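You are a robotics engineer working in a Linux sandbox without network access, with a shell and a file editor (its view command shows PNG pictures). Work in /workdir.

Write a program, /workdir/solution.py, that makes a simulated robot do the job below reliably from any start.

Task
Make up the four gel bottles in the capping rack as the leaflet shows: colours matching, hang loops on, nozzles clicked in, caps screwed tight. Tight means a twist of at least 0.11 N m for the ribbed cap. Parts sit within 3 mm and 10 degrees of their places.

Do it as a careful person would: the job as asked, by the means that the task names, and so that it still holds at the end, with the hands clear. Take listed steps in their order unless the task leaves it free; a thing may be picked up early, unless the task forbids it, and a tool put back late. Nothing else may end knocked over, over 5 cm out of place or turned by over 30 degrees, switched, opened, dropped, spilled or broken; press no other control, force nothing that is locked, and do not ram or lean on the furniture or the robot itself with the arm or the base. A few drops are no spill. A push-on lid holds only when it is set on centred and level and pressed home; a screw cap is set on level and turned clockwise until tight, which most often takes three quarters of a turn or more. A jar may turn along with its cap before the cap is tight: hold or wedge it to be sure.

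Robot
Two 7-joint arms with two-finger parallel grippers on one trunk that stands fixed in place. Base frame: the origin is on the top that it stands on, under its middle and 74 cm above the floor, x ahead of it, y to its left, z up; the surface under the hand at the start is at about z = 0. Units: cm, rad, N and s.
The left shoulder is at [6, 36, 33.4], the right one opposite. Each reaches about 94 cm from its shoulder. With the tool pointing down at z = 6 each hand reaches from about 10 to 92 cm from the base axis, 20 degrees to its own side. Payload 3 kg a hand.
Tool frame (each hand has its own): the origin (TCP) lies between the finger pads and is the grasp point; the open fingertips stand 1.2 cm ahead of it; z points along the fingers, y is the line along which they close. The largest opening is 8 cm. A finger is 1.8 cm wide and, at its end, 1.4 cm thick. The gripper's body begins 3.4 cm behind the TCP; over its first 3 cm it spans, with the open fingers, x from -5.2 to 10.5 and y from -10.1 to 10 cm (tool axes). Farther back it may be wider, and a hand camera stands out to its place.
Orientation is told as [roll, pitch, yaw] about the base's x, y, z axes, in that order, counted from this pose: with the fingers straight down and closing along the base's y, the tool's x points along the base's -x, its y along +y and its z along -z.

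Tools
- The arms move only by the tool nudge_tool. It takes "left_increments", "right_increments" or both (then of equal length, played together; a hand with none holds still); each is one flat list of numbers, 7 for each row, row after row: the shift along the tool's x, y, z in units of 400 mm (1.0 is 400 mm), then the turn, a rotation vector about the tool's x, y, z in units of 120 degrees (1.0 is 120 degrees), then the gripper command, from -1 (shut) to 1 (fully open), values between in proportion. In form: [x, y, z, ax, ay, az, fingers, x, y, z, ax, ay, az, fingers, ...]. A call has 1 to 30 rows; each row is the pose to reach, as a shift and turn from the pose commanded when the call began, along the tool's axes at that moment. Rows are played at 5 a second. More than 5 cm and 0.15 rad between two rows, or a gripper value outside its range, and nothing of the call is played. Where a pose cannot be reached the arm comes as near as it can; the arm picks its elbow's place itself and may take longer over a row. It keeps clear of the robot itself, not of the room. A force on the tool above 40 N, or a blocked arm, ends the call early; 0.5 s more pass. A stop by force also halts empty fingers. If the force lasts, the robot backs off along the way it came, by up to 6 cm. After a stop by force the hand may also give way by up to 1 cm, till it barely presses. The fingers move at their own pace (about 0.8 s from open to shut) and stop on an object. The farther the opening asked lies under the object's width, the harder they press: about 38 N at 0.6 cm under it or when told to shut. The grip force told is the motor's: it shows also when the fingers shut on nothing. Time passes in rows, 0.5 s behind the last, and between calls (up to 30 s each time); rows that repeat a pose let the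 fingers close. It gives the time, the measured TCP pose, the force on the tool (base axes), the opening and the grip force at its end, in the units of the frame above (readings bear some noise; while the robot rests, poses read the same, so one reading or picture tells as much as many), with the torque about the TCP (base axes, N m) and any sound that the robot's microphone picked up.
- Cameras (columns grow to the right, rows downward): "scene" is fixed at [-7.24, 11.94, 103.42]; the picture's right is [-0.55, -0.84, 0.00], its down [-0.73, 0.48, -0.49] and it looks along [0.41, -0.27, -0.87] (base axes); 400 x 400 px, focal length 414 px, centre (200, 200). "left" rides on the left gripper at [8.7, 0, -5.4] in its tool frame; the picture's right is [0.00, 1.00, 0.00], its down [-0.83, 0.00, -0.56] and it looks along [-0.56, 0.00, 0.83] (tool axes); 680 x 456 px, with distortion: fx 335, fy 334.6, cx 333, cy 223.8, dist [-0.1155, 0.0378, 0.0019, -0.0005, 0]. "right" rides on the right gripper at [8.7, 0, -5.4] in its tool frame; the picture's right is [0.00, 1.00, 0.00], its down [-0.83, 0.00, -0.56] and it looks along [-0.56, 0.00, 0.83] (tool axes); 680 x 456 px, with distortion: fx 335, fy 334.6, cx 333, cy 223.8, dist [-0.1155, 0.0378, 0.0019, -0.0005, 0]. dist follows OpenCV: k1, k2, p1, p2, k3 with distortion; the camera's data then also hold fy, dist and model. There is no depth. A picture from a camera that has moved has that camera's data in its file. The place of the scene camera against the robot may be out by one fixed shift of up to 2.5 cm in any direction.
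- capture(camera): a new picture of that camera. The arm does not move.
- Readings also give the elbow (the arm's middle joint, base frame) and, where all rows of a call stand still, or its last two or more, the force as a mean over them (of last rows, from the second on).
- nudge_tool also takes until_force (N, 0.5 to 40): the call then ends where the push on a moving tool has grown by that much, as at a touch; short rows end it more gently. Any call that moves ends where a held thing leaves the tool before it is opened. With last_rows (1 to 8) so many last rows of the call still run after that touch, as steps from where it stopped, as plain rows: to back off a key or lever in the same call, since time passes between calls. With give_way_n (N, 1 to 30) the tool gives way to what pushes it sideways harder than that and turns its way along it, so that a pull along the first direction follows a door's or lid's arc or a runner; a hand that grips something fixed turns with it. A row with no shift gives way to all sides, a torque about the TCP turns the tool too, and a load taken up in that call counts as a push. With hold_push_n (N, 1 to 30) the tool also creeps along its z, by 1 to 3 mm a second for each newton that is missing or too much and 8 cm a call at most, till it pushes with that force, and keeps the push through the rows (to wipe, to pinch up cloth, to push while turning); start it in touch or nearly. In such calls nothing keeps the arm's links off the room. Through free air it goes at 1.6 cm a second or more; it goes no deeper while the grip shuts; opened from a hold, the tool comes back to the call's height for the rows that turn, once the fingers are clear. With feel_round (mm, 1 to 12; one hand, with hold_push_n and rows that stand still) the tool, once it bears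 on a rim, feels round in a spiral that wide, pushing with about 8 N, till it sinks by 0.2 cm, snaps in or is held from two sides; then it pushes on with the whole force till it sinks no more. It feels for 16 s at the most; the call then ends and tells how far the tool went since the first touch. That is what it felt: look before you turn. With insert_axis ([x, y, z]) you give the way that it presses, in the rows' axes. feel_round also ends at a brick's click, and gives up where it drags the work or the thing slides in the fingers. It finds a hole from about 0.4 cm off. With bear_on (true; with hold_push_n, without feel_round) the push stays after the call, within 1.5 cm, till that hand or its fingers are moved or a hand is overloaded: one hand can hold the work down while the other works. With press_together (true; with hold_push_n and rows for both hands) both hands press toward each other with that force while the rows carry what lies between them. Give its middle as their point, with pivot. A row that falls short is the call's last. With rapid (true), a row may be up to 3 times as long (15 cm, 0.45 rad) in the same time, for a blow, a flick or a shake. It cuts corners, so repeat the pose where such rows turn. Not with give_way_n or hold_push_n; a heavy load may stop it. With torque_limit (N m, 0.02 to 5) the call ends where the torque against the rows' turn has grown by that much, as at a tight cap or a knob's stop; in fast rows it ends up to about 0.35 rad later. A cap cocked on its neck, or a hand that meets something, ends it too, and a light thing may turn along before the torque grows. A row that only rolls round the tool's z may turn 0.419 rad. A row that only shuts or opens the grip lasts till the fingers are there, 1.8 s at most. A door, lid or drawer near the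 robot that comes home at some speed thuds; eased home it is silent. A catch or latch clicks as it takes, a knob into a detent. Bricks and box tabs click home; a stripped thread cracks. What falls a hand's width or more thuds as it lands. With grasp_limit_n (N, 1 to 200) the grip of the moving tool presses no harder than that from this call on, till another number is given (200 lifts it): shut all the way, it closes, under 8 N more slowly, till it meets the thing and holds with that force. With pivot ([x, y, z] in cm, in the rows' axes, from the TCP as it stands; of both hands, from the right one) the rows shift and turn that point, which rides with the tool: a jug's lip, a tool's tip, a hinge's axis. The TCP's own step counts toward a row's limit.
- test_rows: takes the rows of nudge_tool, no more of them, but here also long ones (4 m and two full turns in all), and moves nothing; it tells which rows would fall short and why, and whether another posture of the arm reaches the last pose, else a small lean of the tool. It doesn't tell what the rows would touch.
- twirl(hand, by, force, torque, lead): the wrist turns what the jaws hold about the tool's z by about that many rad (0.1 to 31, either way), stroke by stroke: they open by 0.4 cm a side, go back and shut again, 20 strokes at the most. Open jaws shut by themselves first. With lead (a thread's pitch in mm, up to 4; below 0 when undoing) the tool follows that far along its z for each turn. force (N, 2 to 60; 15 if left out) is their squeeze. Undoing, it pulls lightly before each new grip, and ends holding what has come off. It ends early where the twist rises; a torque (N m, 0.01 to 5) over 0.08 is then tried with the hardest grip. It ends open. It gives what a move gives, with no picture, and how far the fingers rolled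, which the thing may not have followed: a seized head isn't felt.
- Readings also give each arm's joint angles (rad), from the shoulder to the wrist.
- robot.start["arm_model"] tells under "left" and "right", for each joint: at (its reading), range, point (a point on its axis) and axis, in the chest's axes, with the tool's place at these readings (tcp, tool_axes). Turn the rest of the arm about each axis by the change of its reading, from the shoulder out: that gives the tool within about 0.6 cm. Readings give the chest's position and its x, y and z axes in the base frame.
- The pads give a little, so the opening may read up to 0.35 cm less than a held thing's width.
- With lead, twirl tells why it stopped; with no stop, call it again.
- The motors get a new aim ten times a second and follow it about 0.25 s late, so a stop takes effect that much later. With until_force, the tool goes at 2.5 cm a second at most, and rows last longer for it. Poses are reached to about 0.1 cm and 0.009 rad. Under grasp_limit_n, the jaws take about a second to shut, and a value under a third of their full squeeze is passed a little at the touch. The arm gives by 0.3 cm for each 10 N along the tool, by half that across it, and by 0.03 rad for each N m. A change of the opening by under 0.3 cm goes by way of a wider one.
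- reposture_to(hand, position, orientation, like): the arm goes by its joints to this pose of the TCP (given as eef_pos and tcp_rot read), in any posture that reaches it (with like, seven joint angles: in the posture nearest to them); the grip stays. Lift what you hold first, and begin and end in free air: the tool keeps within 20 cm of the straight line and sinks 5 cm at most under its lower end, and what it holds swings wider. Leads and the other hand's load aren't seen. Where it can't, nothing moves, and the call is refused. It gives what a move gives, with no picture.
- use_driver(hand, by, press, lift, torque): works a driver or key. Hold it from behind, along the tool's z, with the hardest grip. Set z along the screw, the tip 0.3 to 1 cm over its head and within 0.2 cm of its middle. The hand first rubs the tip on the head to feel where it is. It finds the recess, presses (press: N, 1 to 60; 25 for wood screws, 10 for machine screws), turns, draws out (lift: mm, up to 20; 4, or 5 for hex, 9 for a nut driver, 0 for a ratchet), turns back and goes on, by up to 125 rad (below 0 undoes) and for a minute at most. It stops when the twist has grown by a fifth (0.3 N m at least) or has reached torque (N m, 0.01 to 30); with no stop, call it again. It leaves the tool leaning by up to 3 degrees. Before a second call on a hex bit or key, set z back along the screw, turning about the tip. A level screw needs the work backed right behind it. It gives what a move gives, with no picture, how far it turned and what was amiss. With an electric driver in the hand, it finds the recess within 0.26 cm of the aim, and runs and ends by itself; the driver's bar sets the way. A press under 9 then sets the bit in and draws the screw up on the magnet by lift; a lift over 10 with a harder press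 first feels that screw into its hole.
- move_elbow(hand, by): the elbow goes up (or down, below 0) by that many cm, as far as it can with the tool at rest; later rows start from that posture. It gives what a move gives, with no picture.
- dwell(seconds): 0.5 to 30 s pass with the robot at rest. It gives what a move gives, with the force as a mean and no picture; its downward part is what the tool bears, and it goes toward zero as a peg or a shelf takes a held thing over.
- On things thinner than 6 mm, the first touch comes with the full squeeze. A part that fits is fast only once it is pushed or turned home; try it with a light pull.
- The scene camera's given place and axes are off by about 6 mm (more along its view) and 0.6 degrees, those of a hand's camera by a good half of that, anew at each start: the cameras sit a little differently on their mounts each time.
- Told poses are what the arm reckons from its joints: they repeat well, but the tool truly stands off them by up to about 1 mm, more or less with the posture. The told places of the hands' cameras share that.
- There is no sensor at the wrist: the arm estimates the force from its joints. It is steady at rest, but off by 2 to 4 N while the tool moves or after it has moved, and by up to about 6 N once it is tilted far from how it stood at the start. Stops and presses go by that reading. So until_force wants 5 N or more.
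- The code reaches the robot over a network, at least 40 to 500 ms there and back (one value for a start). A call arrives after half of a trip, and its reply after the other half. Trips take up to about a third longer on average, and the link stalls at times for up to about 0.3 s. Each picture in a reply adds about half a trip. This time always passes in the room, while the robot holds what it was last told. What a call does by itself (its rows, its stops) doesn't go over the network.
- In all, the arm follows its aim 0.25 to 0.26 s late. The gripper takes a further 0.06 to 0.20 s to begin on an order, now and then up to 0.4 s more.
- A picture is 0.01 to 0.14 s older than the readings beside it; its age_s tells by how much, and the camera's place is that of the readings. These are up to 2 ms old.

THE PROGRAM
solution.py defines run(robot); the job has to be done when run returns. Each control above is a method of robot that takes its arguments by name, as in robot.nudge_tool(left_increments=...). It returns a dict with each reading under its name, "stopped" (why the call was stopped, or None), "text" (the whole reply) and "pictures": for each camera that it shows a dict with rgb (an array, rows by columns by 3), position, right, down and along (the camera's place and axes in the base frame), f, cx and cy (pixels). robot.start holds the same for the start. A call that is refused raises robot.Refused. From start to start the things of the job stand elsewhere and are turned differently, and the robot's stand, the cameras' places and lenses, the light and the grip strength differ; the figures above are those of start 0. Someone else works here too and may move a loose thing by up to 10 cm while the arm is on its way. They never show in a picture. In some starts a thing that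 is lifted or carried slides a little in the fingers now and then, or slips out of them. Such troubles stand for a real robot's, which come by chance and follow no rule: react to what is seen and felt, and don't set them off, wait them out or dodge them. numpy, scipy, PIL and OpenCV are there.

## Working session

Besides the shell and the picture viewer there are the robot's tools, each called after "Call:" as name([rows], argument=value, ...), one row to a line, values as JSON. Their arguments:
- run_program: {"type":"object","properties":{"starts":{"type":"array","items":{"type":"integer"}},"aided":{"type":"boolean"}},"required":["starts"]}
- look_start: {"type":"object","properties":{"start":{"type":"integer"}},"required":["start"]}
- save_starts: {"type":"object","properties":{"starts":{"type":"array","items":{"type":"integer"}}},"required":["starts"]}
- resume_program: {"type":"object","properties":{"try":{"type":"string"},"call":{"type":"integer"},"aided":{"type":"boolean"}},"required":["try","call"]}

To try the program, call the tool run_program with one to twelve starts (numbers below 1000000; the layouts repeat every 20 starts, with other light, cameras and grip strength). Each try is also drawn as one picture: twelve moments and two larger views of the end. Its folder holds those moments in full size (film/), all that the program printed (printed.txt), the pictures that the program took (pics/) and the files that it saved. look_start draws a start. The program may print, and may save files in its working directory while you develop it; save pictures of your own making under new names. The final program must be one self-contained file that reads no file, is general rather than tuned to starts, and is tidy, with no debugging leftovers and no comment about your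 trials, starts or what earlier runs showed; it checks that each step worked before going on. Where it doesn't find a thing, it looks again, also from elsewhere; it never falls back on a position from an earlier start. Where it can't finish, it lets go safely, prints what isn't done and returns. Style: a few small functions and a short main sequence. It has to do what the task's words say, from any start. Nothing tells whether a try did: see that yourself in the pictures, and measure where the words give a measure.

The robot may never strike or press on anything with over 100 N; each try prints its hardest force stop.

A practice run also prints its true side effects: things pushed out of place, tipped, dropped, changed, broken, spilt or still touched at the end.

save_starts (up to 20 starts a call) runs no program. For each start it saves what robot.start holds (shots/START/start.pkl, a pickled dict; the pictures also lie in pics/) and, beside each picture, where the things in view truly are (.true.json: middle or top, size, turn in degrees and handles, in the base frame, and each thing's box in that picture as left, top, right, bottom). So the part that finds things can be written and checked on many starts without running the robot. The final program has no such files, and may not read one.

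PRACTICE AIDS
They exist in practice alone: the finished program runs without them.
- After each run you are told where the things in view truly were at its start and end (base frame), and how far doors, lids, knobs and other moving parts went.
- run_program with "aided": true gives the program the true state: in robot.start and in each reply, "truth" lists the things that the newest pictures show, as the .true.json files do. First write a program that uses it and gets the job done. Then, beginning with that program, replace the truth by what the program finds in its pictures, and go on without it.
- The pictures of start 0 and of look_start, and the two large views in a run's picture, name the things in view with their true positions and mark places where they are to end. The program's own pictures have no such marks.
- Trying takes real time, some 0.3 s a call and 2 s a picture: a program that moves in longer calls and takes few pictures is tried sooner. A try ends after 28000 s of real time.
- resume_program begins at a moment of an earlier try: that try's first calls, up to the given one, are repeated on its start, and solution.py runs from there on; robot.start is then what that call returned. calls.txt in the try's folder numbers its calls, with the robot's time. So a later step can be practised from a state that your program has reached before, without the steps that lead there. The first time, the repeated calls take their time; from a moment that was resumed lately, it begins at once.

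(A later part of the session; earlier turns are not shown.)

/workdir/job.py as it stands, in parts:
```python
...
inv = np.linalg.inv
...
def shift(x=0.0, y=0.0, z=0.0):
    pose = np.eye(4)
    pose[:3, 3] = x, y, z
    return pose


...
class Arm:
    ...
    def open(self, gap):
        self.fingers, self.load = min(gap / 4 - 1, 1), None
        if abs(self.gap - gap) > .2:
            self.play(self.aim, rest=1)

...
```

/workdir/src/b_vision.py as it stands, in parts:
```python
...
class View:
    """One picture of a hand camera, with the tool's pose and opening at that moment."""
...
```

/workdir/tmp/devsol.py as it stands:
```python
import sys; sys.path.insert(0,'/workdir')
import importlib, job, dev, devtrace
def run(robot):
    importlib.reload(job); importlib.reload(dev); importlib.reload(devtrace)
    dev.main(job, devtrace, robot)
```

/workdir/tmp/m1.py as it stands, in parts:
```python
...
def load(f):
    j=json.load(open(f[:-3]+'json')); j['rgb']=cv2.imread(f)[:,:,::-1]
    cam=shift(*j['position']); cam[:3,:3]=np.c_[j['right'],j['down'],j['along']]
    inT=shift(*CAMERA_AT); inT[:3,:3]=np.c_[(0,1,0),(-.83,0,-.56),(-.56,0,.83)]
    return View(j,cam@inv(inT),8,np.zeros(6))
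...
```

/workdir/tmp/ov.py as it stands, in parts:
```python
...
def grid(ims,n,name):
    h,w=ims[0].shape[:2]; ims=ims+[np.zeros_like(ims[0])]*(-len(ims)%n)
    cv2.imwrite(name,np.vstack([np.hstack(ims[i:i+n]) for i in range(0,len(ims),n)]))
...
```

Call:
run_program(starts=[100,101,102,103,104,105,106,107,108,109])

```text
start 100: the program ran to its end; ended at 958 s after 413 calls; force stops 0; side effects: none; picture: runs/038_start100/film.png
truly, at the start (base frame, cm): open mint bottle middle [40.9, 8.4, 4.0], turned -59.0 degrees; hang loop middle [30.7, -34.1, 1.6], turned 0.0 degrees; open lemon bottle middle [20.0, 22.3, 4.0], turned 7.0 degrees; hang loop middle [37.2, -34.1, 1.6], turned 0.0 degrees; open rose bottle middle [36.4, 30.1, 4.0], turned 171.0 degrees; hang loop middle [36.2, -27.1, 1.6], turned 0.0 degrees; open lavender bottle middle [38.3, 25.1, 4.0], turned 96.0 degrees; hang loop middle [29.7, -27.1, 1.6], turned 0.0 degrees; dropper nozzle middle [40.8, -12.0, 1.6], turned -146.0 degrees; ribbed cap middle [21.3, -29.1, 2.1], turned 99.0 degrees; dropper nozzle middle [46.1, 19.4, 1.6], turned -102.0 degrees; ribbed cap middle [44.8, 1.2, 2.1], turned -178.0 degrees; dropper nozzle middle [19.2, -17.3, 1.6], turned -85.0 degrees; ribbed cap middle [26.9, -40.0, 2.1], turned 45.0 degrees; dropper nozzle middle [45.8, 4.8, 1.6], turned 60.0 degrees; ribbed cap middle [47.2, -3.2, 2.1], turned 70.0 degrees
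truly, at the end (base frame, cm): open mint bottle middle [30.4, 3.3, 4.8], turned -95.0 degrees; hang loop middle [31.1, 3.3, 6.8], turned -3.0 degrees; open lemon bottle middle [30.4, -3.3, 4.8], turned 85.0 degrees; hang loop middle [31.1, -3.3, 6.8], turned 0.0 degrees; open rose bottle middle [30.4, -9.9, 4.8], turned 84.0 degrees; hang loop middle [31.2, -9.9, 6.8], turned -1.0 degrees; open lavender bottle middle [30.4, -16.5, 4.8], turned 84.0 degrees; hang loop middle [31.1, -16.5, 6.8], turned -2.0 degrees; ribbed cap middle [30.4, 3.3, 8.4], turned -80.0 degrees; ribbed cap middle [30.4, -3.3, 8.4], turned -130.0 degrees; ribbed cap middle [30.4, -9.9, 8.4], turned -161.0 degrees; ribbed cap middle [30.4, -16.5, 8.4], turned -122.0 degrees
Trouble with the yellow nozzle: stopped (right hand): the held thing left the tool; the commanded pose is now the measured one
Not done: nothing

start 101: the program ran to its end; ended at 905 s after 449 calls; force stops 0; side effects: none; picture: runs/038_start101/film.png
truly, at the start (base frame, cm): open mint bottle middle [35.9, 34.8, 4.0], turned -16.0 degrees; hang loop middle [30.7, -29.1, 1.6], turned 0.0 degrees; open lemon bottle middle [22.2, 11.2, 4.0], turned -94.0 degrees; hang loop middle [37.2, -29.1, 1.6], turned 0.0 degrees; open rose bottle middle [23.5, 27.5, 4.0], turned 129.0 degrees; hang loop middle [36.2, -22.1, 1.6], turned 0.0 degrees; open lavender bottle middle [31.1, 18.9, 4.0], turned 84.0 degrees; hang loop middle [29.7, -22.1, 1.6], turned 0.0 degrees; dropper nozzle middle [23.0, 6.0, 1.6], turned -3.0 degrees; ribbed cap middle [21.4, -15.7, 2.1], turned 38.0 degrees; dropper nozzle middle [44.7, 31.2, 1.6], turned -71.0 degrees; ribbed cap middle [21.2, -31.8, 2.1],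 turned 150.0 degrees; dropper nozzle middle [39.1, -5.7, 1.6], turned -89.0 degrees; ribbed cap middle [48.7, -21.0, 2.1], turned -151.0 degrees; dropper nozzle middle [37.3, 17.7, 1.6], turned 120.0 degrees; ribbed cap middle [48.4, -5.5, 2.1], turned 152.0 degrees
truly, at the end (base frame, cm): open mint bottle middle [30.4, 8.3, 4.8], turned 86.0 degrees; hang loop middle [31.1, 8.3, 6.8], turned -5.0 degrees; open lemon bottle middle [30.4, 1.7, 4.8], turned -92.0 degrees; hang loop middle [31.1, 1.7, 6.8], turned 2.0 degrees; open rose bottle middle [30.4, -4.9, 4.8], turned -95.0 degrees; hang loop middle [31.1, -4.8, 6.8], turned 0.0 degrees; open lavender bottle middle [30.3, -11.5, 4.8], turned 87.0 degrees; hang loop middle [31.1, -11.5, 6.8], turned 1.0 degrees; ribbed cap middle [30.4, 8.3, 8.4], turned -158.0 degrees; ribbed cap middle [30.4, 1.7, 8.4], turned 156.0 degrees; ribbed cap middle [30.4, -4.9, 8.4], turned 16.0 degrees; ribbed cap middle [30.3, -11.5, 8.4], turned -38.0 degrees
Trouble with the pink bottle: stopped (right hand): the held thing left the tool; the commanded pose is now the measured one
Not done: nothing

start 102: the program ran to its end; ended at 768 s after 367 calls; force stops 0; side effects: none; picture: runs/038_start102/film.png
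truly, at the start (base frame, cm): open mint bottle middle [39.1, 33.4, 4.0], turned 151.0 degrees; hang loop middle [25.7, -29.1, 1.6], turned 0.0 degrees; open lemon bottle middle [39.7, 24.6, 4.0], turned -72.0 degrees; hang loop middle [32.2, -29.1, 1.6], turned 0.0 degrees; open rose bottle middle [16.2, -6.6, 4.0], turned -164.0 degrees; hang loop middle [31.2, -22.1, 1.6], turned 0.0 degrees; open lavender bottle middle [22.1, 33.2, 4.0], turned -16.0 degrees; hang loop middle [24.7, -22.1, 1.6], turned 0.0 degrees; dropper nozzle middle [37.9, -25.3, 1.6], turned 147.0 degrees; ribbed cap middle [17.9, -20.3, 2.1], turned 160.0 degrees; dropper nozzle middle [20.8, 24.8, 1.6], turned -156.0 degrees; ribbed cap middle [44.3, -3.4, 2.1], turned 134.0 degrees; ribbed cap middle [44.2, -7.9, 2.1], turned -12.0 degrees; ribbed cap middle [16.6, 6.1, 2.1], turned -123.0 degrees; bottling leaflet middle [59.6, -1.9, 13.3], turned -91.0 degrees; black work mat middle [30.9, -1.6, 1.0], turned -90.0 degrees
truly, at the end (base frame, cm): open mint bottle middle [25.4, 8.3, 4.8], turned 85.0 degrees; hang loop middle [26.2, 8.2, 6.8], turned -2.0 degrees; open lemon bottle middle [25.4, 1.7, 4.8], turned -95.0 degrees; hang loop middle [26.2, 1.7, 6.8], turned -1.0 degrees; open rose bottle middle [25.4, -4.9, 4.8], turned -95.0 degrees; hang loop middle [26.2, -5.0, 6.8], turned -1.0 degrees; open lavender bottle middle [25.4, -11.5, 4.8], turned -95.0 degrees; hang loop middle [26.2, -11.5, 6.8], turned -2.0 degrees; ribbed cap middle [25.4, 8.3, 8.4], turned 147.0 degrees; ribbed cap middle [25.4, 1.7, 8.4], turned -63.0 degrees; ribbed cap middle [25.4, -4.9, 8.4], turned 110.0 degrees; ribbed cap middle [25.4, -11.5, 8.4], turned 58.0 degrees
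Not done: nothing

start 103: the program ran to its end; ended at 984 s after 368 calls; force stops 0; side effects: none; picture: runs/038_start103/film.png
truly, at the start (base frame, cm): open mint bottle middle [37.1, 28.3, 4.0], turned -122.0 degrees; hang loop middle [30.7, -24.1, 1.6], turned 0.0 degrees; open lemon bottle middle [48.3, 9.9, 4.0], turned 141.0 degrees; hang loop middle [37.2, -24.1, 1.6], turned 0.0 degrees; open rose bottle middle [48.4, 23.6, 4.0], turned -142.0 degrees; hang loop middle [36.2, -17.1, 1.6], turned 0.0 degrees; open lavender bottle middle [22.5, 24.0, 4.0], turned -48.0 degrees; hang loop middle [29.7, -17.1, 1.6], turned 0.0 degrees; dropper nozzle middle [45.4, 35.8, 1.6], turned 50.0 degrees; ribbed cap middle [43.6, -16.5, 2.1], turned -46.0 degrees; ribbed cap middle [49.4, -25.9, 2.1], turned -80.0 degrees; dropper nozzle middle [36.6, 6.8, 1.6], turned -7.0 degrees; ribbed cap middle [32.8, -33.7, 2.1], turned 69.0 degrees; dropper nozzle middle [19.6, 18.6, 1.6], turned 20.0 degrees; ribbed cap middle [20.7, -20.8, 2.1], turned -144.0 degrees; bottling leaflet middle [63.9, 3.4, 13.3], turned -90.0 degrees
truly, at the end (base frame, cm): open mint bottle middle [30.4, 13.3, 4.8], turned -94.0 degrees; hang loop middle [31.1, 13.3, 6.8], turned 1.0 degrees; open lemon bottle middle [30.4, 6.7, 4.8], turned 84.0 degrees; hang loop middle [31.1, 6.7, 6.8], turned 0.0 degrees; open rose bottle middle [30.4, 0.1, 4.8], turned 86.0 degrees; hang loop middle [31.1, 0.1, 6.8], turned 2.0 degrees; open lavender bottle middle [30.4, -6.5, 4.8], turned 86.0 degrees; hang loop middle [31.1, -6.5, 6.8], turned -3.0 degrees; ribbed cap middle [30.4, 13.3, 8.4], turned 118.0 degrees; ribbed cap middle [30.4, 6.7, 8.4], turned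 87.0 degrees; ribbed cap middle [30.4, 0.1, 8.4], turned -124.0 degrees; ribbed cap middle [30.4, -6.5, 8.4], turned 22.0 degrees
Not done: nothing

start 104: the program ran to its end; ended at 845 s after 357 calls; force stops 0; side effects: none; picture: runs/038_start104/film.png
truly, at the start (base frame, cm): open mint bottle middle [20.1, -9.8, 4.0], turned -84.0 degrees; hang loop middle [30.7, -34.1, 1.6], turned 0.0 degrees; open lemon bottle middle [22.0, -2.3, 4.0], turned -63.0 degrees; hang loop middle [37.2, -34.1, 1.6], turned 0.0 degrees; open rose bottle middle [45.3, -9.7, 4.0], turned 61.0 degrees; hang loop middle [36.2, -27.1, 1.6], turned 0.0 degrees; open lavender bottle middle [36.4, 11.7, 4.0], turned -64.0 degrees; hang loop middle [29.7, -27.1, 1.6], turned 0.0 degrees; dropper nozzle middle [50.6, -23.9, 1.6], turned -53.0 degrees; ribbed cap middle [47.2, -17.1, 2.1], turned 96.0 degrees; ribbed cap middle [28.0, -38.7, 2.1], turned -105.0 degrees; dropper nozzle middle [40.7, -1.2, 1.6], turned 70.0 degrees; ribbed cap middle [41.9, 3.0, 2.1], turned -138.0 degrees; ribbed cap middle [24.5, -34.2, 2.1], turned 124.0 degrees; bottling leaflet middle [64.6, -6.0, 13.3], turned -90.0 degrees; black work mat middle [35.9, -6.6, 1.0], turned -90.0 degrees
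truly, at the end (base frame, cm): open mint bottle middle [30.4, 3.3, 4.8], turned 86.0 degrees; hang loop middle [31.1, 3.3, 6.8], turned -3.0 degrees; open lemon bottle middle [30.4, -3.2, 4.8], turned -95.0 degrees; hang loop middle [31.1, -3.3, 6.8], turned 1.0 degrees; open rose bottle middle [30.4, -9.9, 4.8], turned -95.0 degrees; hang loop middle [31.1, -9.9, 6.8], turned -3.0 degrees; open lavender bottle middle [30.4, -16.5, 4.8], turned -93.0 degrees; hang loop middle [31.2, -16.5, 6.8], turned 2.0 degrees; ribbed cap middle [30.4, 3.3, 8.4], turned -101.0 degrees; ribbed cap middle [30.4, -3.2, 8.4], turned 45.0 degrees; ribbed cap middle [30.4, -9.9, 8.4], turned -35.0 degrees; ribbed cap middle [30.4, -16.5, 8.4], turned 128.0 degrees
Not done: nothing

start 105: the program ran to its end; ended at 827 s after 385 calls; force stops 1, the hardest at 40 N; side effects: none; picture: runs/038_start105/film.png
truly, at the start (base frame, cm): open mint bottle middle [46.8, 0.4, 4.0], turned -75.0 degrees; hang loop middle [30.7, -34.1, 1.6], turned 0.0 degrees; open lemon bottle middle [19.1, 15.1, 4.0], turned -121.0 degrees; hang loop middle [37.2, -34.1, 1.6], turned 0.0 degrees; open rose bottle middle [40.2, 0.2, 4.0], turned -134.0 degrees; hang loop middle [36.2, -27.1, 1.6], turned 0.0 degrees; open lavender bottle middle [32.3, 25.5, 4.0], turned 140.0 degrees; hang loop middle [29.7, -27.1, 1.6], turned 0.0 degrees; ribbed cap middle [23.2, -1.3, 2.1], turned -9.0 degrees; ribbed cap middle [36.9, 10.8, 2.1], turned 40.0 degrees; ribbed cap middle [46.5, -15.2, 2.1], turned 131.0 degrees; ribbed cap middle [49.7, 12.9, 2.1], turned -68.0 degrees; bottling leaflet middle [63.9, -6.6, 13.3], turned -90.0 degrees
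truly, at the end (base frame, cm): open mint bottle middle [30.4, 3.3, 4.8], turned -93.0 degrees; hang loop middle [31.2, 3.4, 6.8], turned 0.0 degrees; open lemon bottle middle [30.4, -3.3, 4.8], turned -95.0 degrees; hang loop middle [31.1, -3.2, 6.8], turned 1.0 degrees; open rose bottle middle [30.4, -9.9, 4.8], turned 84.0 degrees; hang loop middle [31.1, -10.0, 6.8], turned -3.0 degrees; open lavender bottle middle [30.4, -16.5, 4.8], turned 87.0 degrees; hang loop middle [31.1, -16.5, 6.8], turned -2.0 degrees; ribbed cap middle [30.4, 3.3, 8.4], turned -36.0 degrees; ribbed cap middle [30.4, -3.3, 8.4], turned -154.0 degrees; ribbed cap middle [30.4, -9.9, 8.4], turned -64.0 degrees; ribbed cap middle [30.4, -16.5, 8.4], turned 102.0 degrees
Trouble with the purple nozzle: stopped in row 2 (right hand): the force on the tool passed its limit at 40 N (the readings are from after the stop); the commanded pose is now the measured one
Not done: nothing

start 106: the program ran to its end; ended at 789 s after 382 calls; force stops 0; side effects: none; picture: runs/038_start106/film.png
truly, at the start (base frame, cm): open mint bottle middle [20.6, 14.8, 4.0], turned -151.0 degrees; hang loop middle [30.7, -24.1, 1.6], turned 0.0 degrees; open lemon bottle middle [23.5, 20.6, 4.0], turned -79.0 degrees; hang loop middle [37.2, -24.1, 1.6], turned 0.0 degrees; open rose bottle middle [40.4, 27.9, 4.0], turned -165.0 degrees; hang loop middle [36.2, -17.1, 1.6], turned 0.0 degrees; open lavender bottle middle [27.7, 38.9, 4.0], turned -108.0 degrees; hang loop middle [29.7, -17.1, 1.6], turned 0.0 degrees; dropper nozzle middle [39.2, -27.4, 1.6], turned -163.0 degrees; ribbed cap middle [23.7, -28.5, 2.1], turned -119.0 degrees; dropper nozzle middle [46.4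, 21.7, 1.6], turned -67.0 degrees; ribbed cap middle [23.4, -10.5, 2.1], turned -149.0 degrees; dropper nozzle middle [35.9, 19.7, 1.6], turned 121.0 degrees; ribbed cap middle [51.2, 6.4, 2.1], turned -27.0 degrees; dropper nozzle middle [51.8, -4.1, 1.6], turned 44.0 degrees; ribbed cap middle [48.9, -8.5, 2.1], turned 45.0 degrees
truly, at the end (base frame, cm): open mint bottle middle [30.4, 13.3, 4.8], turned -95.0 degrees; hang loop middle [31.2, 13.3, 6.8], turned -1.0 degrees; open lemon bottle middle [30.4, 6.7, 4.8], turned -94.0 degrees; hang loop middle [31.1, 6.7, 6.8], turned 2.0 degrees; open rose bottle middle [30.4, 0.1, 4.8], turned -94.0 degrees; hang loop middle [31.1, 0.1, 6.8], turned 1.0 degrees; open lavender bottle middle [30.4, -6.5, 4.8], turned -94.0 degrees; hang loop middle [31.1, -6.6, 6.8], turned -3.0 degrees; ribbed cap middle [30.4, 13.3, 8.4], turned -133.0 degrees; ribbed cap middle [30.4, 6.7, 8.4], turned 19.0 degrees; ribbed cap middle [30.4, 0.1, 8.4], turned 142.0 degrees; ribbed cap middle [30.4, -6.6, 8.4], turned -147.0 degrees
Not done: nothing

start 107: the program ran to its end; ended at 1014 s after 455 calls; force stops 1, the hardest at 40 N; side effects: none; picture: runs/038_start107/film.png
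truly, at the start (base frame, cm): open mint bottle middle [45.1, 4.0, 4.0], turned 110.0 degrees; hang loop middle [30.7, -24.1, 1.6], turned 0.0 degrees; open lemon bottle middle [34.4, 40.1, 4.0], turned -27.0 degrees; hang loop middle [37.2, -24.1, 1.6], turned 0.0 degrees; open rose bottle middle [19.3, 8.6, 4.0], turned 139.0 degrees; hang loop middle [36.2, -17.1, 1.6], turned 0.0 degrees; open lavender bottle middle [21.7, 22.2, 4.0], turned -139.0 degrees; hang loop middle [29.7, -17.1, 1.6], turned 0.0 degrees; dropper nozzle middle [37.4, 7.6, 1.6], turned -79.0 degrees; ribbed cap middle [50.9, 4.0, 2.1], turned 64.0 degrees; dropper nozzle middle [28.5, 31.7, 1.6], turned 156.0 degrees; ribbed cap middle [50.0, -5.8, 2.1], turned 131.0 degrees; dropper nozzle middle [45.1, 9.1, 1.6], turned -127.0 degrees; ribbed cap middle [33.8, -33.6, 2.1], turned -142.0 degrees; ribbed cap middle [43.5, 16.0, 2.1], turned -60.0 degrees; bottling leaflet middle [64.6, 5.0, 13.3], turned -90.0 degrees
truly, at the end (base frame, cm): open mint bottle middle [30.4, 13.3, 4.8], turned 85.0 degrees; hang loop middle [31.1, 13.2, 6.8], turned -3.0 degrees; open lemon bottle middle [30.4, 6.7, 4.8], turned -94.0 degrees; hang loop middle [31.1, 6.6, 6.8], turned -3.0 degrees; open rose bottle middle [30.4, 0.1, 4.8], turned 87.0 degrees; hang loop middle [31.2, 0.0, 6.8], turned -3.0 degrees; open lavender bottle middle [30.4, -6.5, 4.8], turned 85.0 degrees; hang loop middle [31.1, -6.4, 6.8], turned 3.0 degrees; ribbed cap middle [30.4, 13.3, 8.4], turned -130.0 degrees; ribbed cap middle [30.4, 6.7, 8.4], turned -63.0 degrees; ribbed cap middle [30.4, 0.1, 8.4], turned 27.0 degrees; ribbed cap middle [30.4, -6.5, 8.4], turned 65.0 degrees
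Trouble with the yellow nozzle: stopped in row 1 (right hand): the force on the tool passed its limit at 40 N (the readings are from after the stop); the commanded pose is now the measured one
Not done: nothing

start 108: the program ran to its end; ended at 968 s after 480 calls; force stops 0; side effects: none; picture: runs/038_start108/film.png
truly, at the start (base frame, cm): open mint bottle middle [47.8, -5.5, 4.0], turned -71.0 degrees; hang loop middle [30.7, -34.1, 1.6], turned 0.0 degrees; open lemon bottle middle [50.3, 4.2, 4.0], turned 143.0 degrees; hang loop middle [37.2, -34.1, 1.6], turned 0.0 degrees; open rose bottle middle [23.9, 15.0, 4.0], turned -27.0 degrees; hang loop middle [36.2, -27.1, 1.6], turned 0.0 degrees; open lavender bottle middle [19.0, -0.4, 4.0], turned 45.0 degrees; hang loop middle [29.7, -27.1, 1.6], turned 0.0 degrees; dropper nozzle middle [34.2, 27.0, 1.6], turned -26.0 degrees; ribbed cap middle [38.3, -7.1, 2.1], turned -23.0 degrees; dropper nozzle middle [25.6, 22.6, 1.6], turned -120.0 degrees; ribbed cap middle [24.8, -29.1, 2.1], turned -147.0 degrees; dropper nozzle middle [31.8, 22.9, 1.6], turned -5.0 degrees; ribbed cap middle [30.7, -43.4, 2.1], turned -162.0 degrees; dropper nozzle middle [23.0, -11.2, 1.6], turned 33.0 degrees; ribbed cap middle [49.3, -27.3, 2.1], turned -108.0 degrees
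truly, at the end (base frame, cm): open mint bottle middle [30.4, 3.3, 4.8], turned -94.0 degrees; hang loop middle [31.2, 3.3, 6.8], turned -3.0 degrees; open lemon bottle middle [30.4, -3.3, 4.8], turned 86.0 degrees; hang loop middle [31.1, -3.3, 6.8], turned 1.0 degrees; open rose bottle middle [30.4, -9.9, 4.8], turned -94.0 degrees; hang loop middle [31.2, -9.9, 6.8], turned 0.0 degrees; open lavender bottle middle [30.4, -16.5, 4.8], turned 86.0 degrees; hang loop middle [31.1, -16.5, 6.8], turned 1.0 degrees; ribbed cap middle [30.4, 3.3, 8.4], turned -37.0 degrees; ribbed cap middle [30.4, -3.3, 8.4], turned 29.0 degrees; dropper nozzle middle [30.4, -9.9, 8.6], turned 173.0 degrees; ribbed cap middle [30.4, -9.9, 8.4], turned -174.0 degrees; ribbed cap middle [30.4, -16.5, 8.4], turned 57.0 degrees
Trouble with the yellow bottle: the yellow bottle does not go home
Trouble with the yellow bottle: stopped in row 7 (left hand): the held thing left the tool; the commanded pose is now the measured one
Trouble with the green bottle: stopped (right hand): the held thing left the tool; the commanded pose is now the measured one
Trouble with the green bottle: stopped (right hand): the held thing left the tool; the commanded pose is now the measured one
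Not done: nothing

start 109: the program ran to its end; ended at 1291 s after 549 calls; force stops 0; side effects: none; picture: runs/038_start109/film.png
truly, at the start (base frame, cm): open mint bottle middle [20.6, 21.4, 4.0], turned 104.0 degrees; hang loop middle [30.7, -34.1, 1.6], turned 0.0 degrees; open lemon bottle middle [27.1, 17.2, 4.0], turned -83.0 degrees; hang loop middle [37.2, -34.1, 1.6], turned 0.0 degrees; open rose bottle middle [21.6, -0.3, 4.0], turned -10.0 degrees; hang loop middle [36.2, -27.1, 1.6], turned 0.0 degrees; open lavender bottle middle [44.8, 23.9, 4.0], turned -142.0 degrees; hang loop middle [29.7, -27.1, 1.6], turned 0.0 degrees; dropper nozzle middle [31.7, 18.4, 1.6], turned 18.0 degrees; ribbed cap middle [45.0, -38.9, 2.1], turned 73.0 degrees; dropper nozzle middle [50.5, 14.0, 1.6], turned -164.0 degrees; ribbed cap middle [24.2, -35.9, 2.1], turned 137.0 degrees; dropper nozzle middle [19.3, 14.0, 1.6], turned 135.0 degrees; ribbed cap middle [49.3, -21.2, 2.1], turned 41.0 degrees; dropper nozzle middle [47.2, 7.7, 1.6], turned 141.0 degrees; ribbed cap middle [37.7, -39.0, 2.1], turned 116.0 degrees
truly, at the end (base frame, cm): open mint bottle middle [30.4, 3.3, 4.8], turned 85.0 degrees; hang loop middle [31.2, 3.4, 6.8], turned 1.0 degrees; open lemon bottle middle [30.4, -3.3, 4.8], turned -95.0 degrees; hang loop middle [41.7, 26.1, 0.8], turned -102.0 degrees; open rose bottle middle [30.4, -9.9, 4.8], turned 84.0 degrees; hang loop middle [31.1, -9.9, 6.8], turned 0.0 degrees; open lavender bottle middle [30.4, -16.5, 4.8], turned 86.0 degrees; hang loop middle [31.1, -16.5, 6.8], turned -1.0 degrees; ribbed cap middle [30.4, 3.3, 8.4], turned -121.0 degrees; ribbed cap middle [30.4, -3.3, 8.4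], turned 148.0 degrees; ribbed cap middle [30.4, -9.9, 8.4], turned 56.0 degrees; ribbed cap middle [30.4, -16.5, 8.4], turned 178.0 degrees
Trouble with the purple bottle: stopped in row 5 (left hand): the held thing left the tool; the commanded pose is now the measured one
Trouble with the yellow hang loop: the yellow hang loop is not in its place
Trouble with the yellow nozzle: the fingers did not close on the yellow nozzle
Trouble with the purple nozzle: the fingers did not close on the purple nozzle
Trouble with the pink cap: the fingers did not get down to the pink cap
Trouble with the pink cap: the fingers did not get down to the pink cap
Not done: nothing
```

```bash
cd /workdir; ls runs/038_start109 runs/038_start109/pics | head -20; head -c 900 runs/038_start109/calls.txt; cp tmp/devsol.py solution.py; cp job.py job_038.py
```

```text
runs/038_start109:
calls.txt
film
film.png
pics
printed.txt
solution.py

runs/038_start109/pics:
000_left.json
000_left.png
000_right.json
000_right.png
000_scene.json
000_scene.png
005_right.json
005_right.png
007_right.json
007_right.png
010_right.json
1 2.1 s reposture_to
2 5.2 s reposture_to
3 7.1 s reposture_to
4 7.3 s capture
5 9.3 s reposture_to
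6 9.5 s capture
7 12.4 s reposture_to
8 12.7 s capture
9 14.8 s reposture_to
10 15.1 s capture
11 17.3 s reposture_to
12 17.6 s capture
13 20.8 s reposture_to
14 21.0 s capture
15 24.7 s reposture_to
16 27.9 s reposture_to
17 30.4 s reposture_to
18 30.7 s capture
19 32.8 s reposture_to
20 33.0 s capture
21 35.3 s reposture_to
22 35.5 s capture
23 38.7 s reposture_to
24 38.9 s capture
25 44.3 s reposture_to
26 44.5 s capture
27 46.2 s reposture_to
28 46.5 s capture
29 78.1 s reposture_to
30 79.7 s nudge_tool
31 82.8 s reposture_to
32 83.0 s capture
33 84.2 s nudge_tool
34 85.9 s nudge_tool
35 86.1 s capture
36 88.9 s nudge_tool
37 90.6 s nudge_tool
38 92.4 s nudge_tool
39 94.2 s reposture_to
40 94.4 s capture
41 96.1 s nudge_tool
42 97.7 s nudge_tool
43 100.4 s nudge_tool
44 101.7 s nudge_t
```

View /workdir/runs/038_start109/film.png

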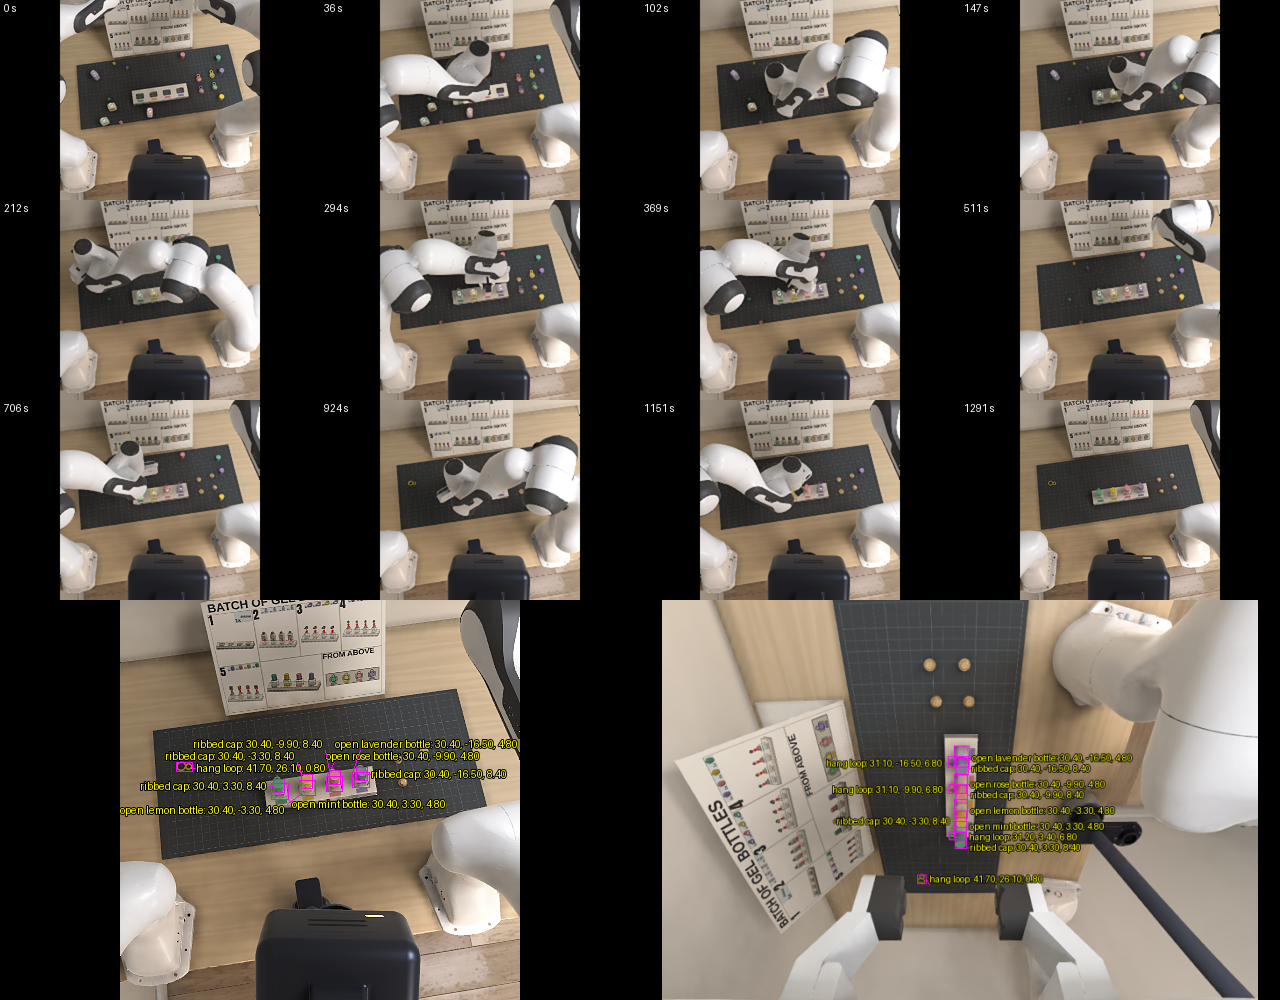

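Call:
run_program(starts=[109,105,107], aided=true)

```text
start 109: the program ran to its end; ended at 856 s after 374 calls; force stops 0; side effects: none; picture: runs/039_start109/film.png
truly, at the start (base frame, cm): open mint bottle middle [20.6, 21.4, 4.0], turned 104.0 degrees; hang loop middle [30.7, -34.1, 1.6], turned 0.0 degrees; open lemon bottle middle [27.1, 17.2, 4.0], turned -83.0 degrees; hang loop middle [37.2, -34.1, 1.6], turned 0.0 degrees; open rose bottle middle [21.6, -0.3, 4.0], turned -10.0 degrees; hang loop middle [36.2, -27.1, 1.6], turned 0.0 degrees; open lavender bottle middle [44.8, 23.9, 4.0], turned -142.0 degrees; hang loop middle [29.7, -27.1, 1.6], turned 0.0 degrees; dropper nozzle middle [31.7, 18.4, 1.6], turned 18.0 degrees; ribbed cap middle [45.0, -38.9, 2.1], turned 73.0 degrees; dropper nozzle middle [50.5, 14.0, 1.6], turned -164.0 degrees; ribbed cap middle [24.2, -35.9, 2.1], turned 137.0 degrees; dropper nozzle middle [19.3, 14.0, 1.6], turned 135.0 degrees; ribbed cap middle [49.3, -21.2, 2.1], turned 41.0 degrees; dropper nozzle middle [47.2, 7.7, 1.6], turned 141.0 degrees; ribbed cap middle [37.7, -39.0, 2.1], turned 116.0 degrees
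truly, at the end (base frame, cm): open mint bottle middle [30.4, 3.3, 4.8], turned 87.0 degrees; hang loop middle [31.2, 3.3, 6.8], turned 5.0 degrees; open lemon bottle middle [30.4, -3.3, 4.8], turned -93.0 degrees; hang loop middle [31.1, -3.2, 6.8], turned 1.0 degrees; open rose bottle middle [30.4, -9.9, 4.8], turned 86.0 degrees; hang loop middle [31.1, -9.9, 6.8], turned 1.0 degrees; open lavender bottle middle [30.4, -16.5, 4.8], turned 87.0 degrees; hang loop middle [31.1, -16.5, 6.8], turned 2.0 degrees; ribbed cap middle [30.4, 3.3, 8.4], turned -119.0 degrees; ribbed cap middle [30.4, -3.3, 8.4], turned 141.0 degrees; ribbed cap middle [30.4, -9.9, 8.4], turned 28.0 degrees; ribbed cap middle [30.4, -16.5, 8.4], turned 178.0 degrees
Not done: nothing

start 105: the program ran to its end; ended at 792 s after 382 calls; force stops 0; side effects: none; picture: runs/039_start105/film.png
truly, at the start (base frame, cm): open mint bottle middle [46.8, 0.4, 4.0], turned -75.0 degrees; hang loop middle [30.7, -34.1, 1.6], turned 0.0 degrees; open lemon bottle middle [19.1, 15.1, 4.0], turned -121.0 degrees; hang loop middle [37.2, -34.1, 1.6], turned 0.0 degrees; open rose bottle middle [40.2, 0.2, 4.0], turned -134.0 degrees; hang loop middle [36.2, -27.1, 1.6], turned 0.0 degrees; open lavender bottle middle [32.3, 25.5, 4.0], turned 140.0 degrees; hang loop middle [29.7, -27.1, 1.6], turned 0.0 degrees; ribbed cap middle [23.2, -1.3, 2.1], turned -9.0 degrees; ribbed cap middle [36.9, 10.8, 2.1], turned 40.0 degrees; ribbed cap middle [46.5, -15.2, 2.1], turned 131.0 degrees; ribbed cap middle [49.7, 12.9, 2.1], turned -68.0 degrees; bottling leaflet middle [63.9, -6.6, 13.3], turned -90.0 degrees
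truly, at the end (base frame, cm): open mint bottle middle [30.4, 3.3, 4.8], turned -93.0 degrees; hang loop middle [31.2, 3.3, 6.8], turned 0.0 degrees; open lemon bottle middle [30.4, -3.3, 4.8], turned -95.0 degrees; hang loop middle [31.1, -3.3, 6.8], turned -3.0 degrees; open rose bottle middle [30.4, -9.9, 4.8], turned 86.0 degrees; hang loop middle [31.1, -9.9, 6.8], turned 0.0 degrees; open lavender bottle middle [30.4, -16.5, 4.8], turned 84.0 degrees; hang loop middle [31.2, -16.5, 6.8], turned -2.0 degrees; ribbed cap middle [30.4, 3.3, 8.4], turned -35.0 degrees; ribbed cap middle [30.4, -3.3, 8.4], turned -154.0 degrees; ribbed cap middle [30.4, -9.9, 8.4], turned 174.0 degrees; ribbed cap middle [30.4, -16.5, 8.4], turned 99.0 degrees
Not done: nothing

start 107: the program ran to its end; ended at 893 s after 387 calls; force stops 0; side effects: none; picture: runs/039_start107/film.png
truly, at the start (base frame, cm): open mint bottle middle [45.1, 4.0, 4.0], turned 110.0 degrees; hang loop middle [30.7, -24.1, 1.6], turned 0.0 degrees; open lemon bottle middle [34.4, 40.1, 4.0], turned -27.0 degrees; hang loop middle [37.2, -24.1, 1.6], turned 0.0 degrees; open rose bottle middle [19.3, 8.6, 4.0], turned 139.0 degrees; hang loop middle [36.2, -17.1, 1.6], turned 0.0 degrees; open lavender bottle middle [21.7, 22.2, 4.0], turned -139.0 degrees; hang loop middle [29.7, -17.1, 1.6], turned 0.0 degrees; dropper nozzle middle [37.4, 7.6, 1.6], turned -79.0 degrees; ribbed cap middle [50.9, 4.0, 2.1], turned 64.0 degrees; dropper nozzle middle [28.5, 31.7, 1.6], turned 156.0 degrees; ribbed cap middle [50.0, -5.8, 2.1], turned 131.0 degrees; dropper nozzle middle [45.1, 9.1, 1.6], turned -127.0 degrees; ribbed cap middle [33.8, -33.6, 2.1], turned -142.0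 degrees; ribbed cap middle [43.5, 16.0, 2.1], turned -60.0 degrees; bottling leaflet middle [64.6, 5.0, 13.3], turned -90.0 degrees
truly, at the end (base frame, cm): open mint bottle middle [30.4, 13.2, 4.8], turned 87.0 degrees; hang loop middle [31.2, 13.3, 6.8], turned -1.0 degrees; open lemon bottle middle [30.4, 6.7, 4.8], turned -95.0 degrees; hang loop middle [31.1, 6.7, 6.8], turned -1.0 degrees; open rose bottle middle [30.4, 0.1, 4.8], turned 87.0 degrees; hang loop middle [31.1, 0.1, 6.8], turned 1.0 degrees; open lavender bottle middle [30.4, -6.5, 4.8], turned 85.0 degrees; hang loop middle [31.1, -6.5, 6.8], turned 1.0 degrees; ribbed cap middle [30.4, 13.2, 8.4], turned -128.0 degrees; ribbed cap middle [30.4, 6.7, 8.4], turned -62.0 degrees; ribbed cap middle [30.4, 0.1, 8.4], turned 27.0 degrees; ribbed cap middle [30.4, -6.5, 8.4], turned 65.0 degrees
Not done: nothing
```

```bash
cd /workdir/tmp; cat ../runs/038_start109/pics/005_right.json | head -c 700; cat > pv.py <<'EOF'
# helpers for the pictures of an unaided run
from ov import *
import json,glob,os
def pics(run):
    out=[]
    for f in sorted(glob.glob(f'/workdir/runs/{run}/pics/*.png')):
        if 'scene' in f or os.path.basename(f).startswith('000'): continue
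        d=json.load(open(f[:-4]+'.json')); d['file']=f; out.append(d)
    return out
def view(d):
    p=dict(d); p['rgb']=cv2.imread(d['file'])[:,:,::-1].copy()
    cam=shift(*p['position']); cam[:3,:3]=np.c_[p['right'],p['down'],p['along']]
    m=shift(8.7,0,-5.4); m[:3,:3]=np.c_[[0,1,0],[-.83,0,-.56],[-.56,0,.83]]
    return View(p,cam@inv(m),3.5,np.zeros(6))
def name(d): return os.path.basename(d['file'])[:5]
if __name__=='__main__':
    lo,hi=int(sys.argv[2]),int(sys.argv[3])
    print(' | '.join(f"{name(d)} {view(d).tool[:3,3].round().astype(int)}" for d in pics(sys.argv[1]) if lo<=int(name(d)[:3])<=hi))
EOF
python3 pv.py 038_start109 120 460
```

```text
{"position": [36.96, -24.02, 40.79], "right": [-0.0005, 1.0, 0.0037], "down": [0.9999, 0.0004, 0.0122], "along": [0.0122, 0.0037, -0.9999], "f": 335.0, "cx": 333.0, "cy": 223.8, "fy": 334.6, "dist": [-0.1155, 0.0378, 0.0019, -0.0005, 0], "model": "radial", "age_s": 0.121}121_l [45 24 12] | 126_r [40 19 12] | 130_r [45 24 10] | 135_r [ 30 -16  17] | 142_r [ 30 -16  14] | 148_l [ 36 -34  13] | 151_l [ 30 -34   4] | 157_l [30  3 13] | 159_l [31  3 10] | 168_l [30  3 14] | 170_l [36  4 13] | 172_l [ 41 -28  13] | 176_l [ 35 -27   4] | 181_l [ 30 -10  13] | 183_l [ 31 -10  10] | 192_l [ 30 -10  14] | 194_l [ 37 -10  13] | 196_l [ 34 -25  13] | 200_l [ 29 -27   4] | 205_l [ 30 -16  13] | 207_l [ 31 -16  10] | 216_l [ 30 -17  14] | 218_l [ 36 -14  13] | 226_l [ 36 -14  13] | 229_l [ 40 -35  13] | 232_l [ 36 -34   4] | 237_l [30 -3 13] | 239_l [31 -4 10] | 248_l [30 -3 14] | 250_l [30 -3 17] | 252_l [35 -3 32] | 254_l [43 -6 32] | 256_l [43 19 32] | 260_r [ 43 -32  32] | 262_r [31  1 16] | 264_r [30  1 16] | 266_r [31 -7 16] | 269_r [30 -7 16] | 271_r [ 30 -15  16] | 273_r [ 30 -15  16] | 275_r [33 21 24] | 278_r [45 21 24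] | 280_r [33  3 24] | 282_r [45  3 24] | 284_r [ 33 -15  24] | 287_r [ 45 -15  24] | 289_r [ 45 -33  24] | 293_l [30 -3 14] | 295_l [30 -3 17] | 297_l [36 -6 13] | 300_l [56 14 13] | 304_l [50 14  5] | 309_l [51 14  8] | 313_r [51 14 14] | 315_r [50 14  7] | 320_l [50 14  8] | 322_l [52  8 13] | 325_l [47  8  5] | 330_l [47  8  8] | 335_r [47  8  7] | 337_r [47  8  7] | 341_l [47  8  8] | 347_r [37 18 12] | 350_r [32 18  5] | 355_r [30  3 14] | 357_r [30  3 11] | 364_r [30  3 14] | 366_r [26 14 12] | 369_r [19 14  5] | 374_r [ 31 -10  14] | 376_r [ 31 -10  11] | 382_r [ 30 -10  14] | 385_r [53 11 12] | 388_r [47  8  5] | 393_r [ 30 -17  14] | 395_r [ 30 -17  11] | 401_r [ 31 -17  14] | 403_r [54 16 12] | 407_r [51 14  5] | 412_r [30 -3 14] | 414_r [30 -3 11] | 420_r [30 -3 14] | 425_l [36  4 13] | 427_l [ 36 -10  13] | 429_l [ 54 -21  13] | 432_l [ 49 -21   6] | 436_l [ 49 -21   9] | 440_r [ 49 -21   8] | 443_r [ 49 -21   8] | 445_r [ 49 -21   8] | 448_l [36  4 13] | 450_l [ 36 -11  13] | 452_l [ 54 -19  13] | 456_l [ 49 -21   6] | 460_l [ 49 -21   9]
```

```bash
cd /workdir/tmp; cat > s3.py <<'EOF'
from pv import *
P={name(d):d for d in pics('038_start109')}
ims=[]
for n in ('239_l','248_l','250_l','252_l','256_l','260_r','293_l','297_l','300_l','304_l','425_l','429_l'):
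    v=view(P[n]); im=cv2.resize(v.image.astype(np.uint8)[:,:,::-1],(340,228),interpolation=cv2.INTER_AREA); cv2.putText(im,n,(3,14),0,.5,(255,255,0),1); ims.append(im)
grid(ims,4,'a.png')
EOF
python3 s3.py
```

```text
(no output)
```

View /workdir/tmp/a.png

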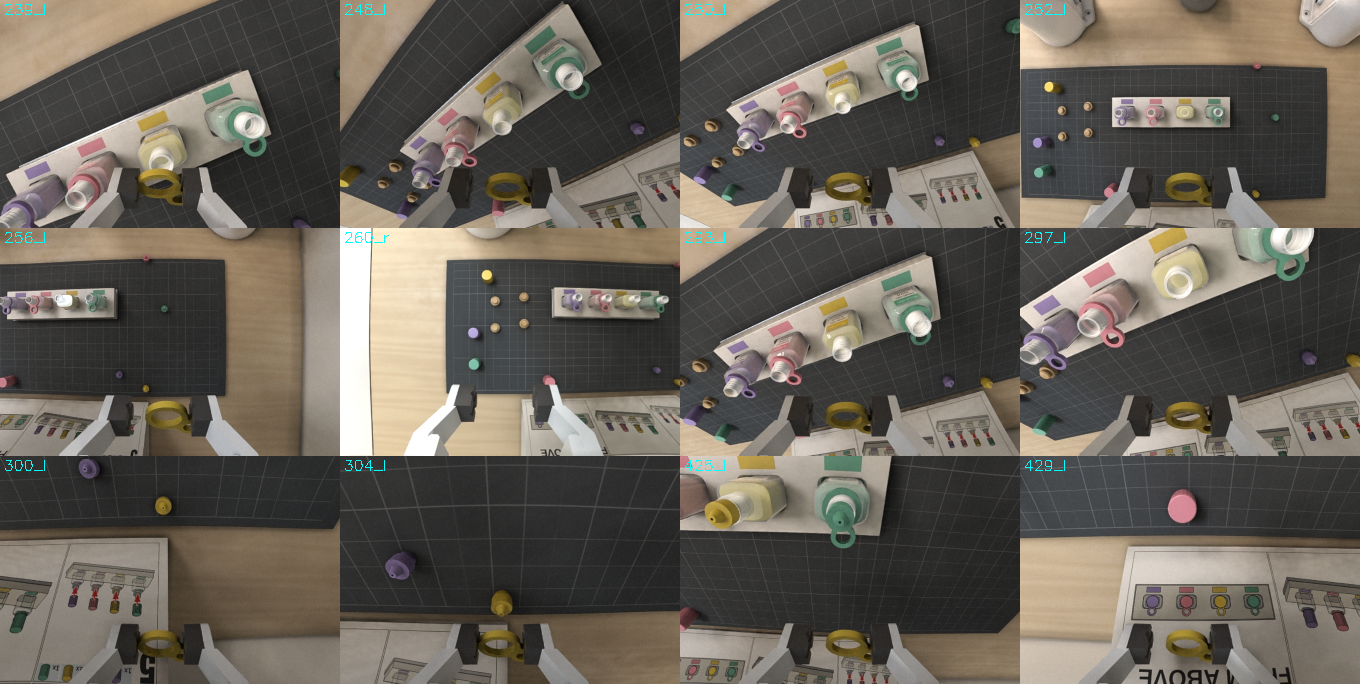

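```bash
cd /workdir/tmp; cat > s3.py <<'EOF'
from pv import *
P={name(d):d for d in pics('038_start109')}
ims=[]
for n in ('232_l','237_l','239_l','248_l','207_l','183_l'):
    v=view(P[n]); im=v.image.astype(np.uint8)[250:456,200:470,::-1].copy(); im=cv2.resize(im,None,fx=1.6,fy=1.6,interpolation=cv2.INTER_CUBIC); cv2.putText(im,n,(3,14),0,.5,(255,255,0),1); ims.append(im)
grid(ims,3,'a.png')
EOF
python3 s3.py; sed -n 227,252p ../runs/038_start109/calls.txt | tr '\n' ';'
```

```text
227 396.3 s capture;228 401.8 s reposture_to;229 402.1 s capture;230 407.4 s reposture_to;231 407.6 s capture;232 413.1 s reposture_to;233 413.3 s capture;234 418.6 s reposture_to;235 418.8 s capture;236 424.3 s reposture_to;237 424.5 s capture;238 430.6 s reposture_to;239 430.8 s capture;240 436.6 s reposture_to;241 436.8 s capture;242 442.3 s reposture_to;243 442.6 s capture;244 448.4 s reposture_to;245 448.6 s capture;246 454.0 s reposture_to;247 454.2 s capture;248 459.9 s reposture_to;249 460.1 s capture;250 462.3 s reposture_to;251 462.5 s capture;252 466.1 s reposture_to;
```

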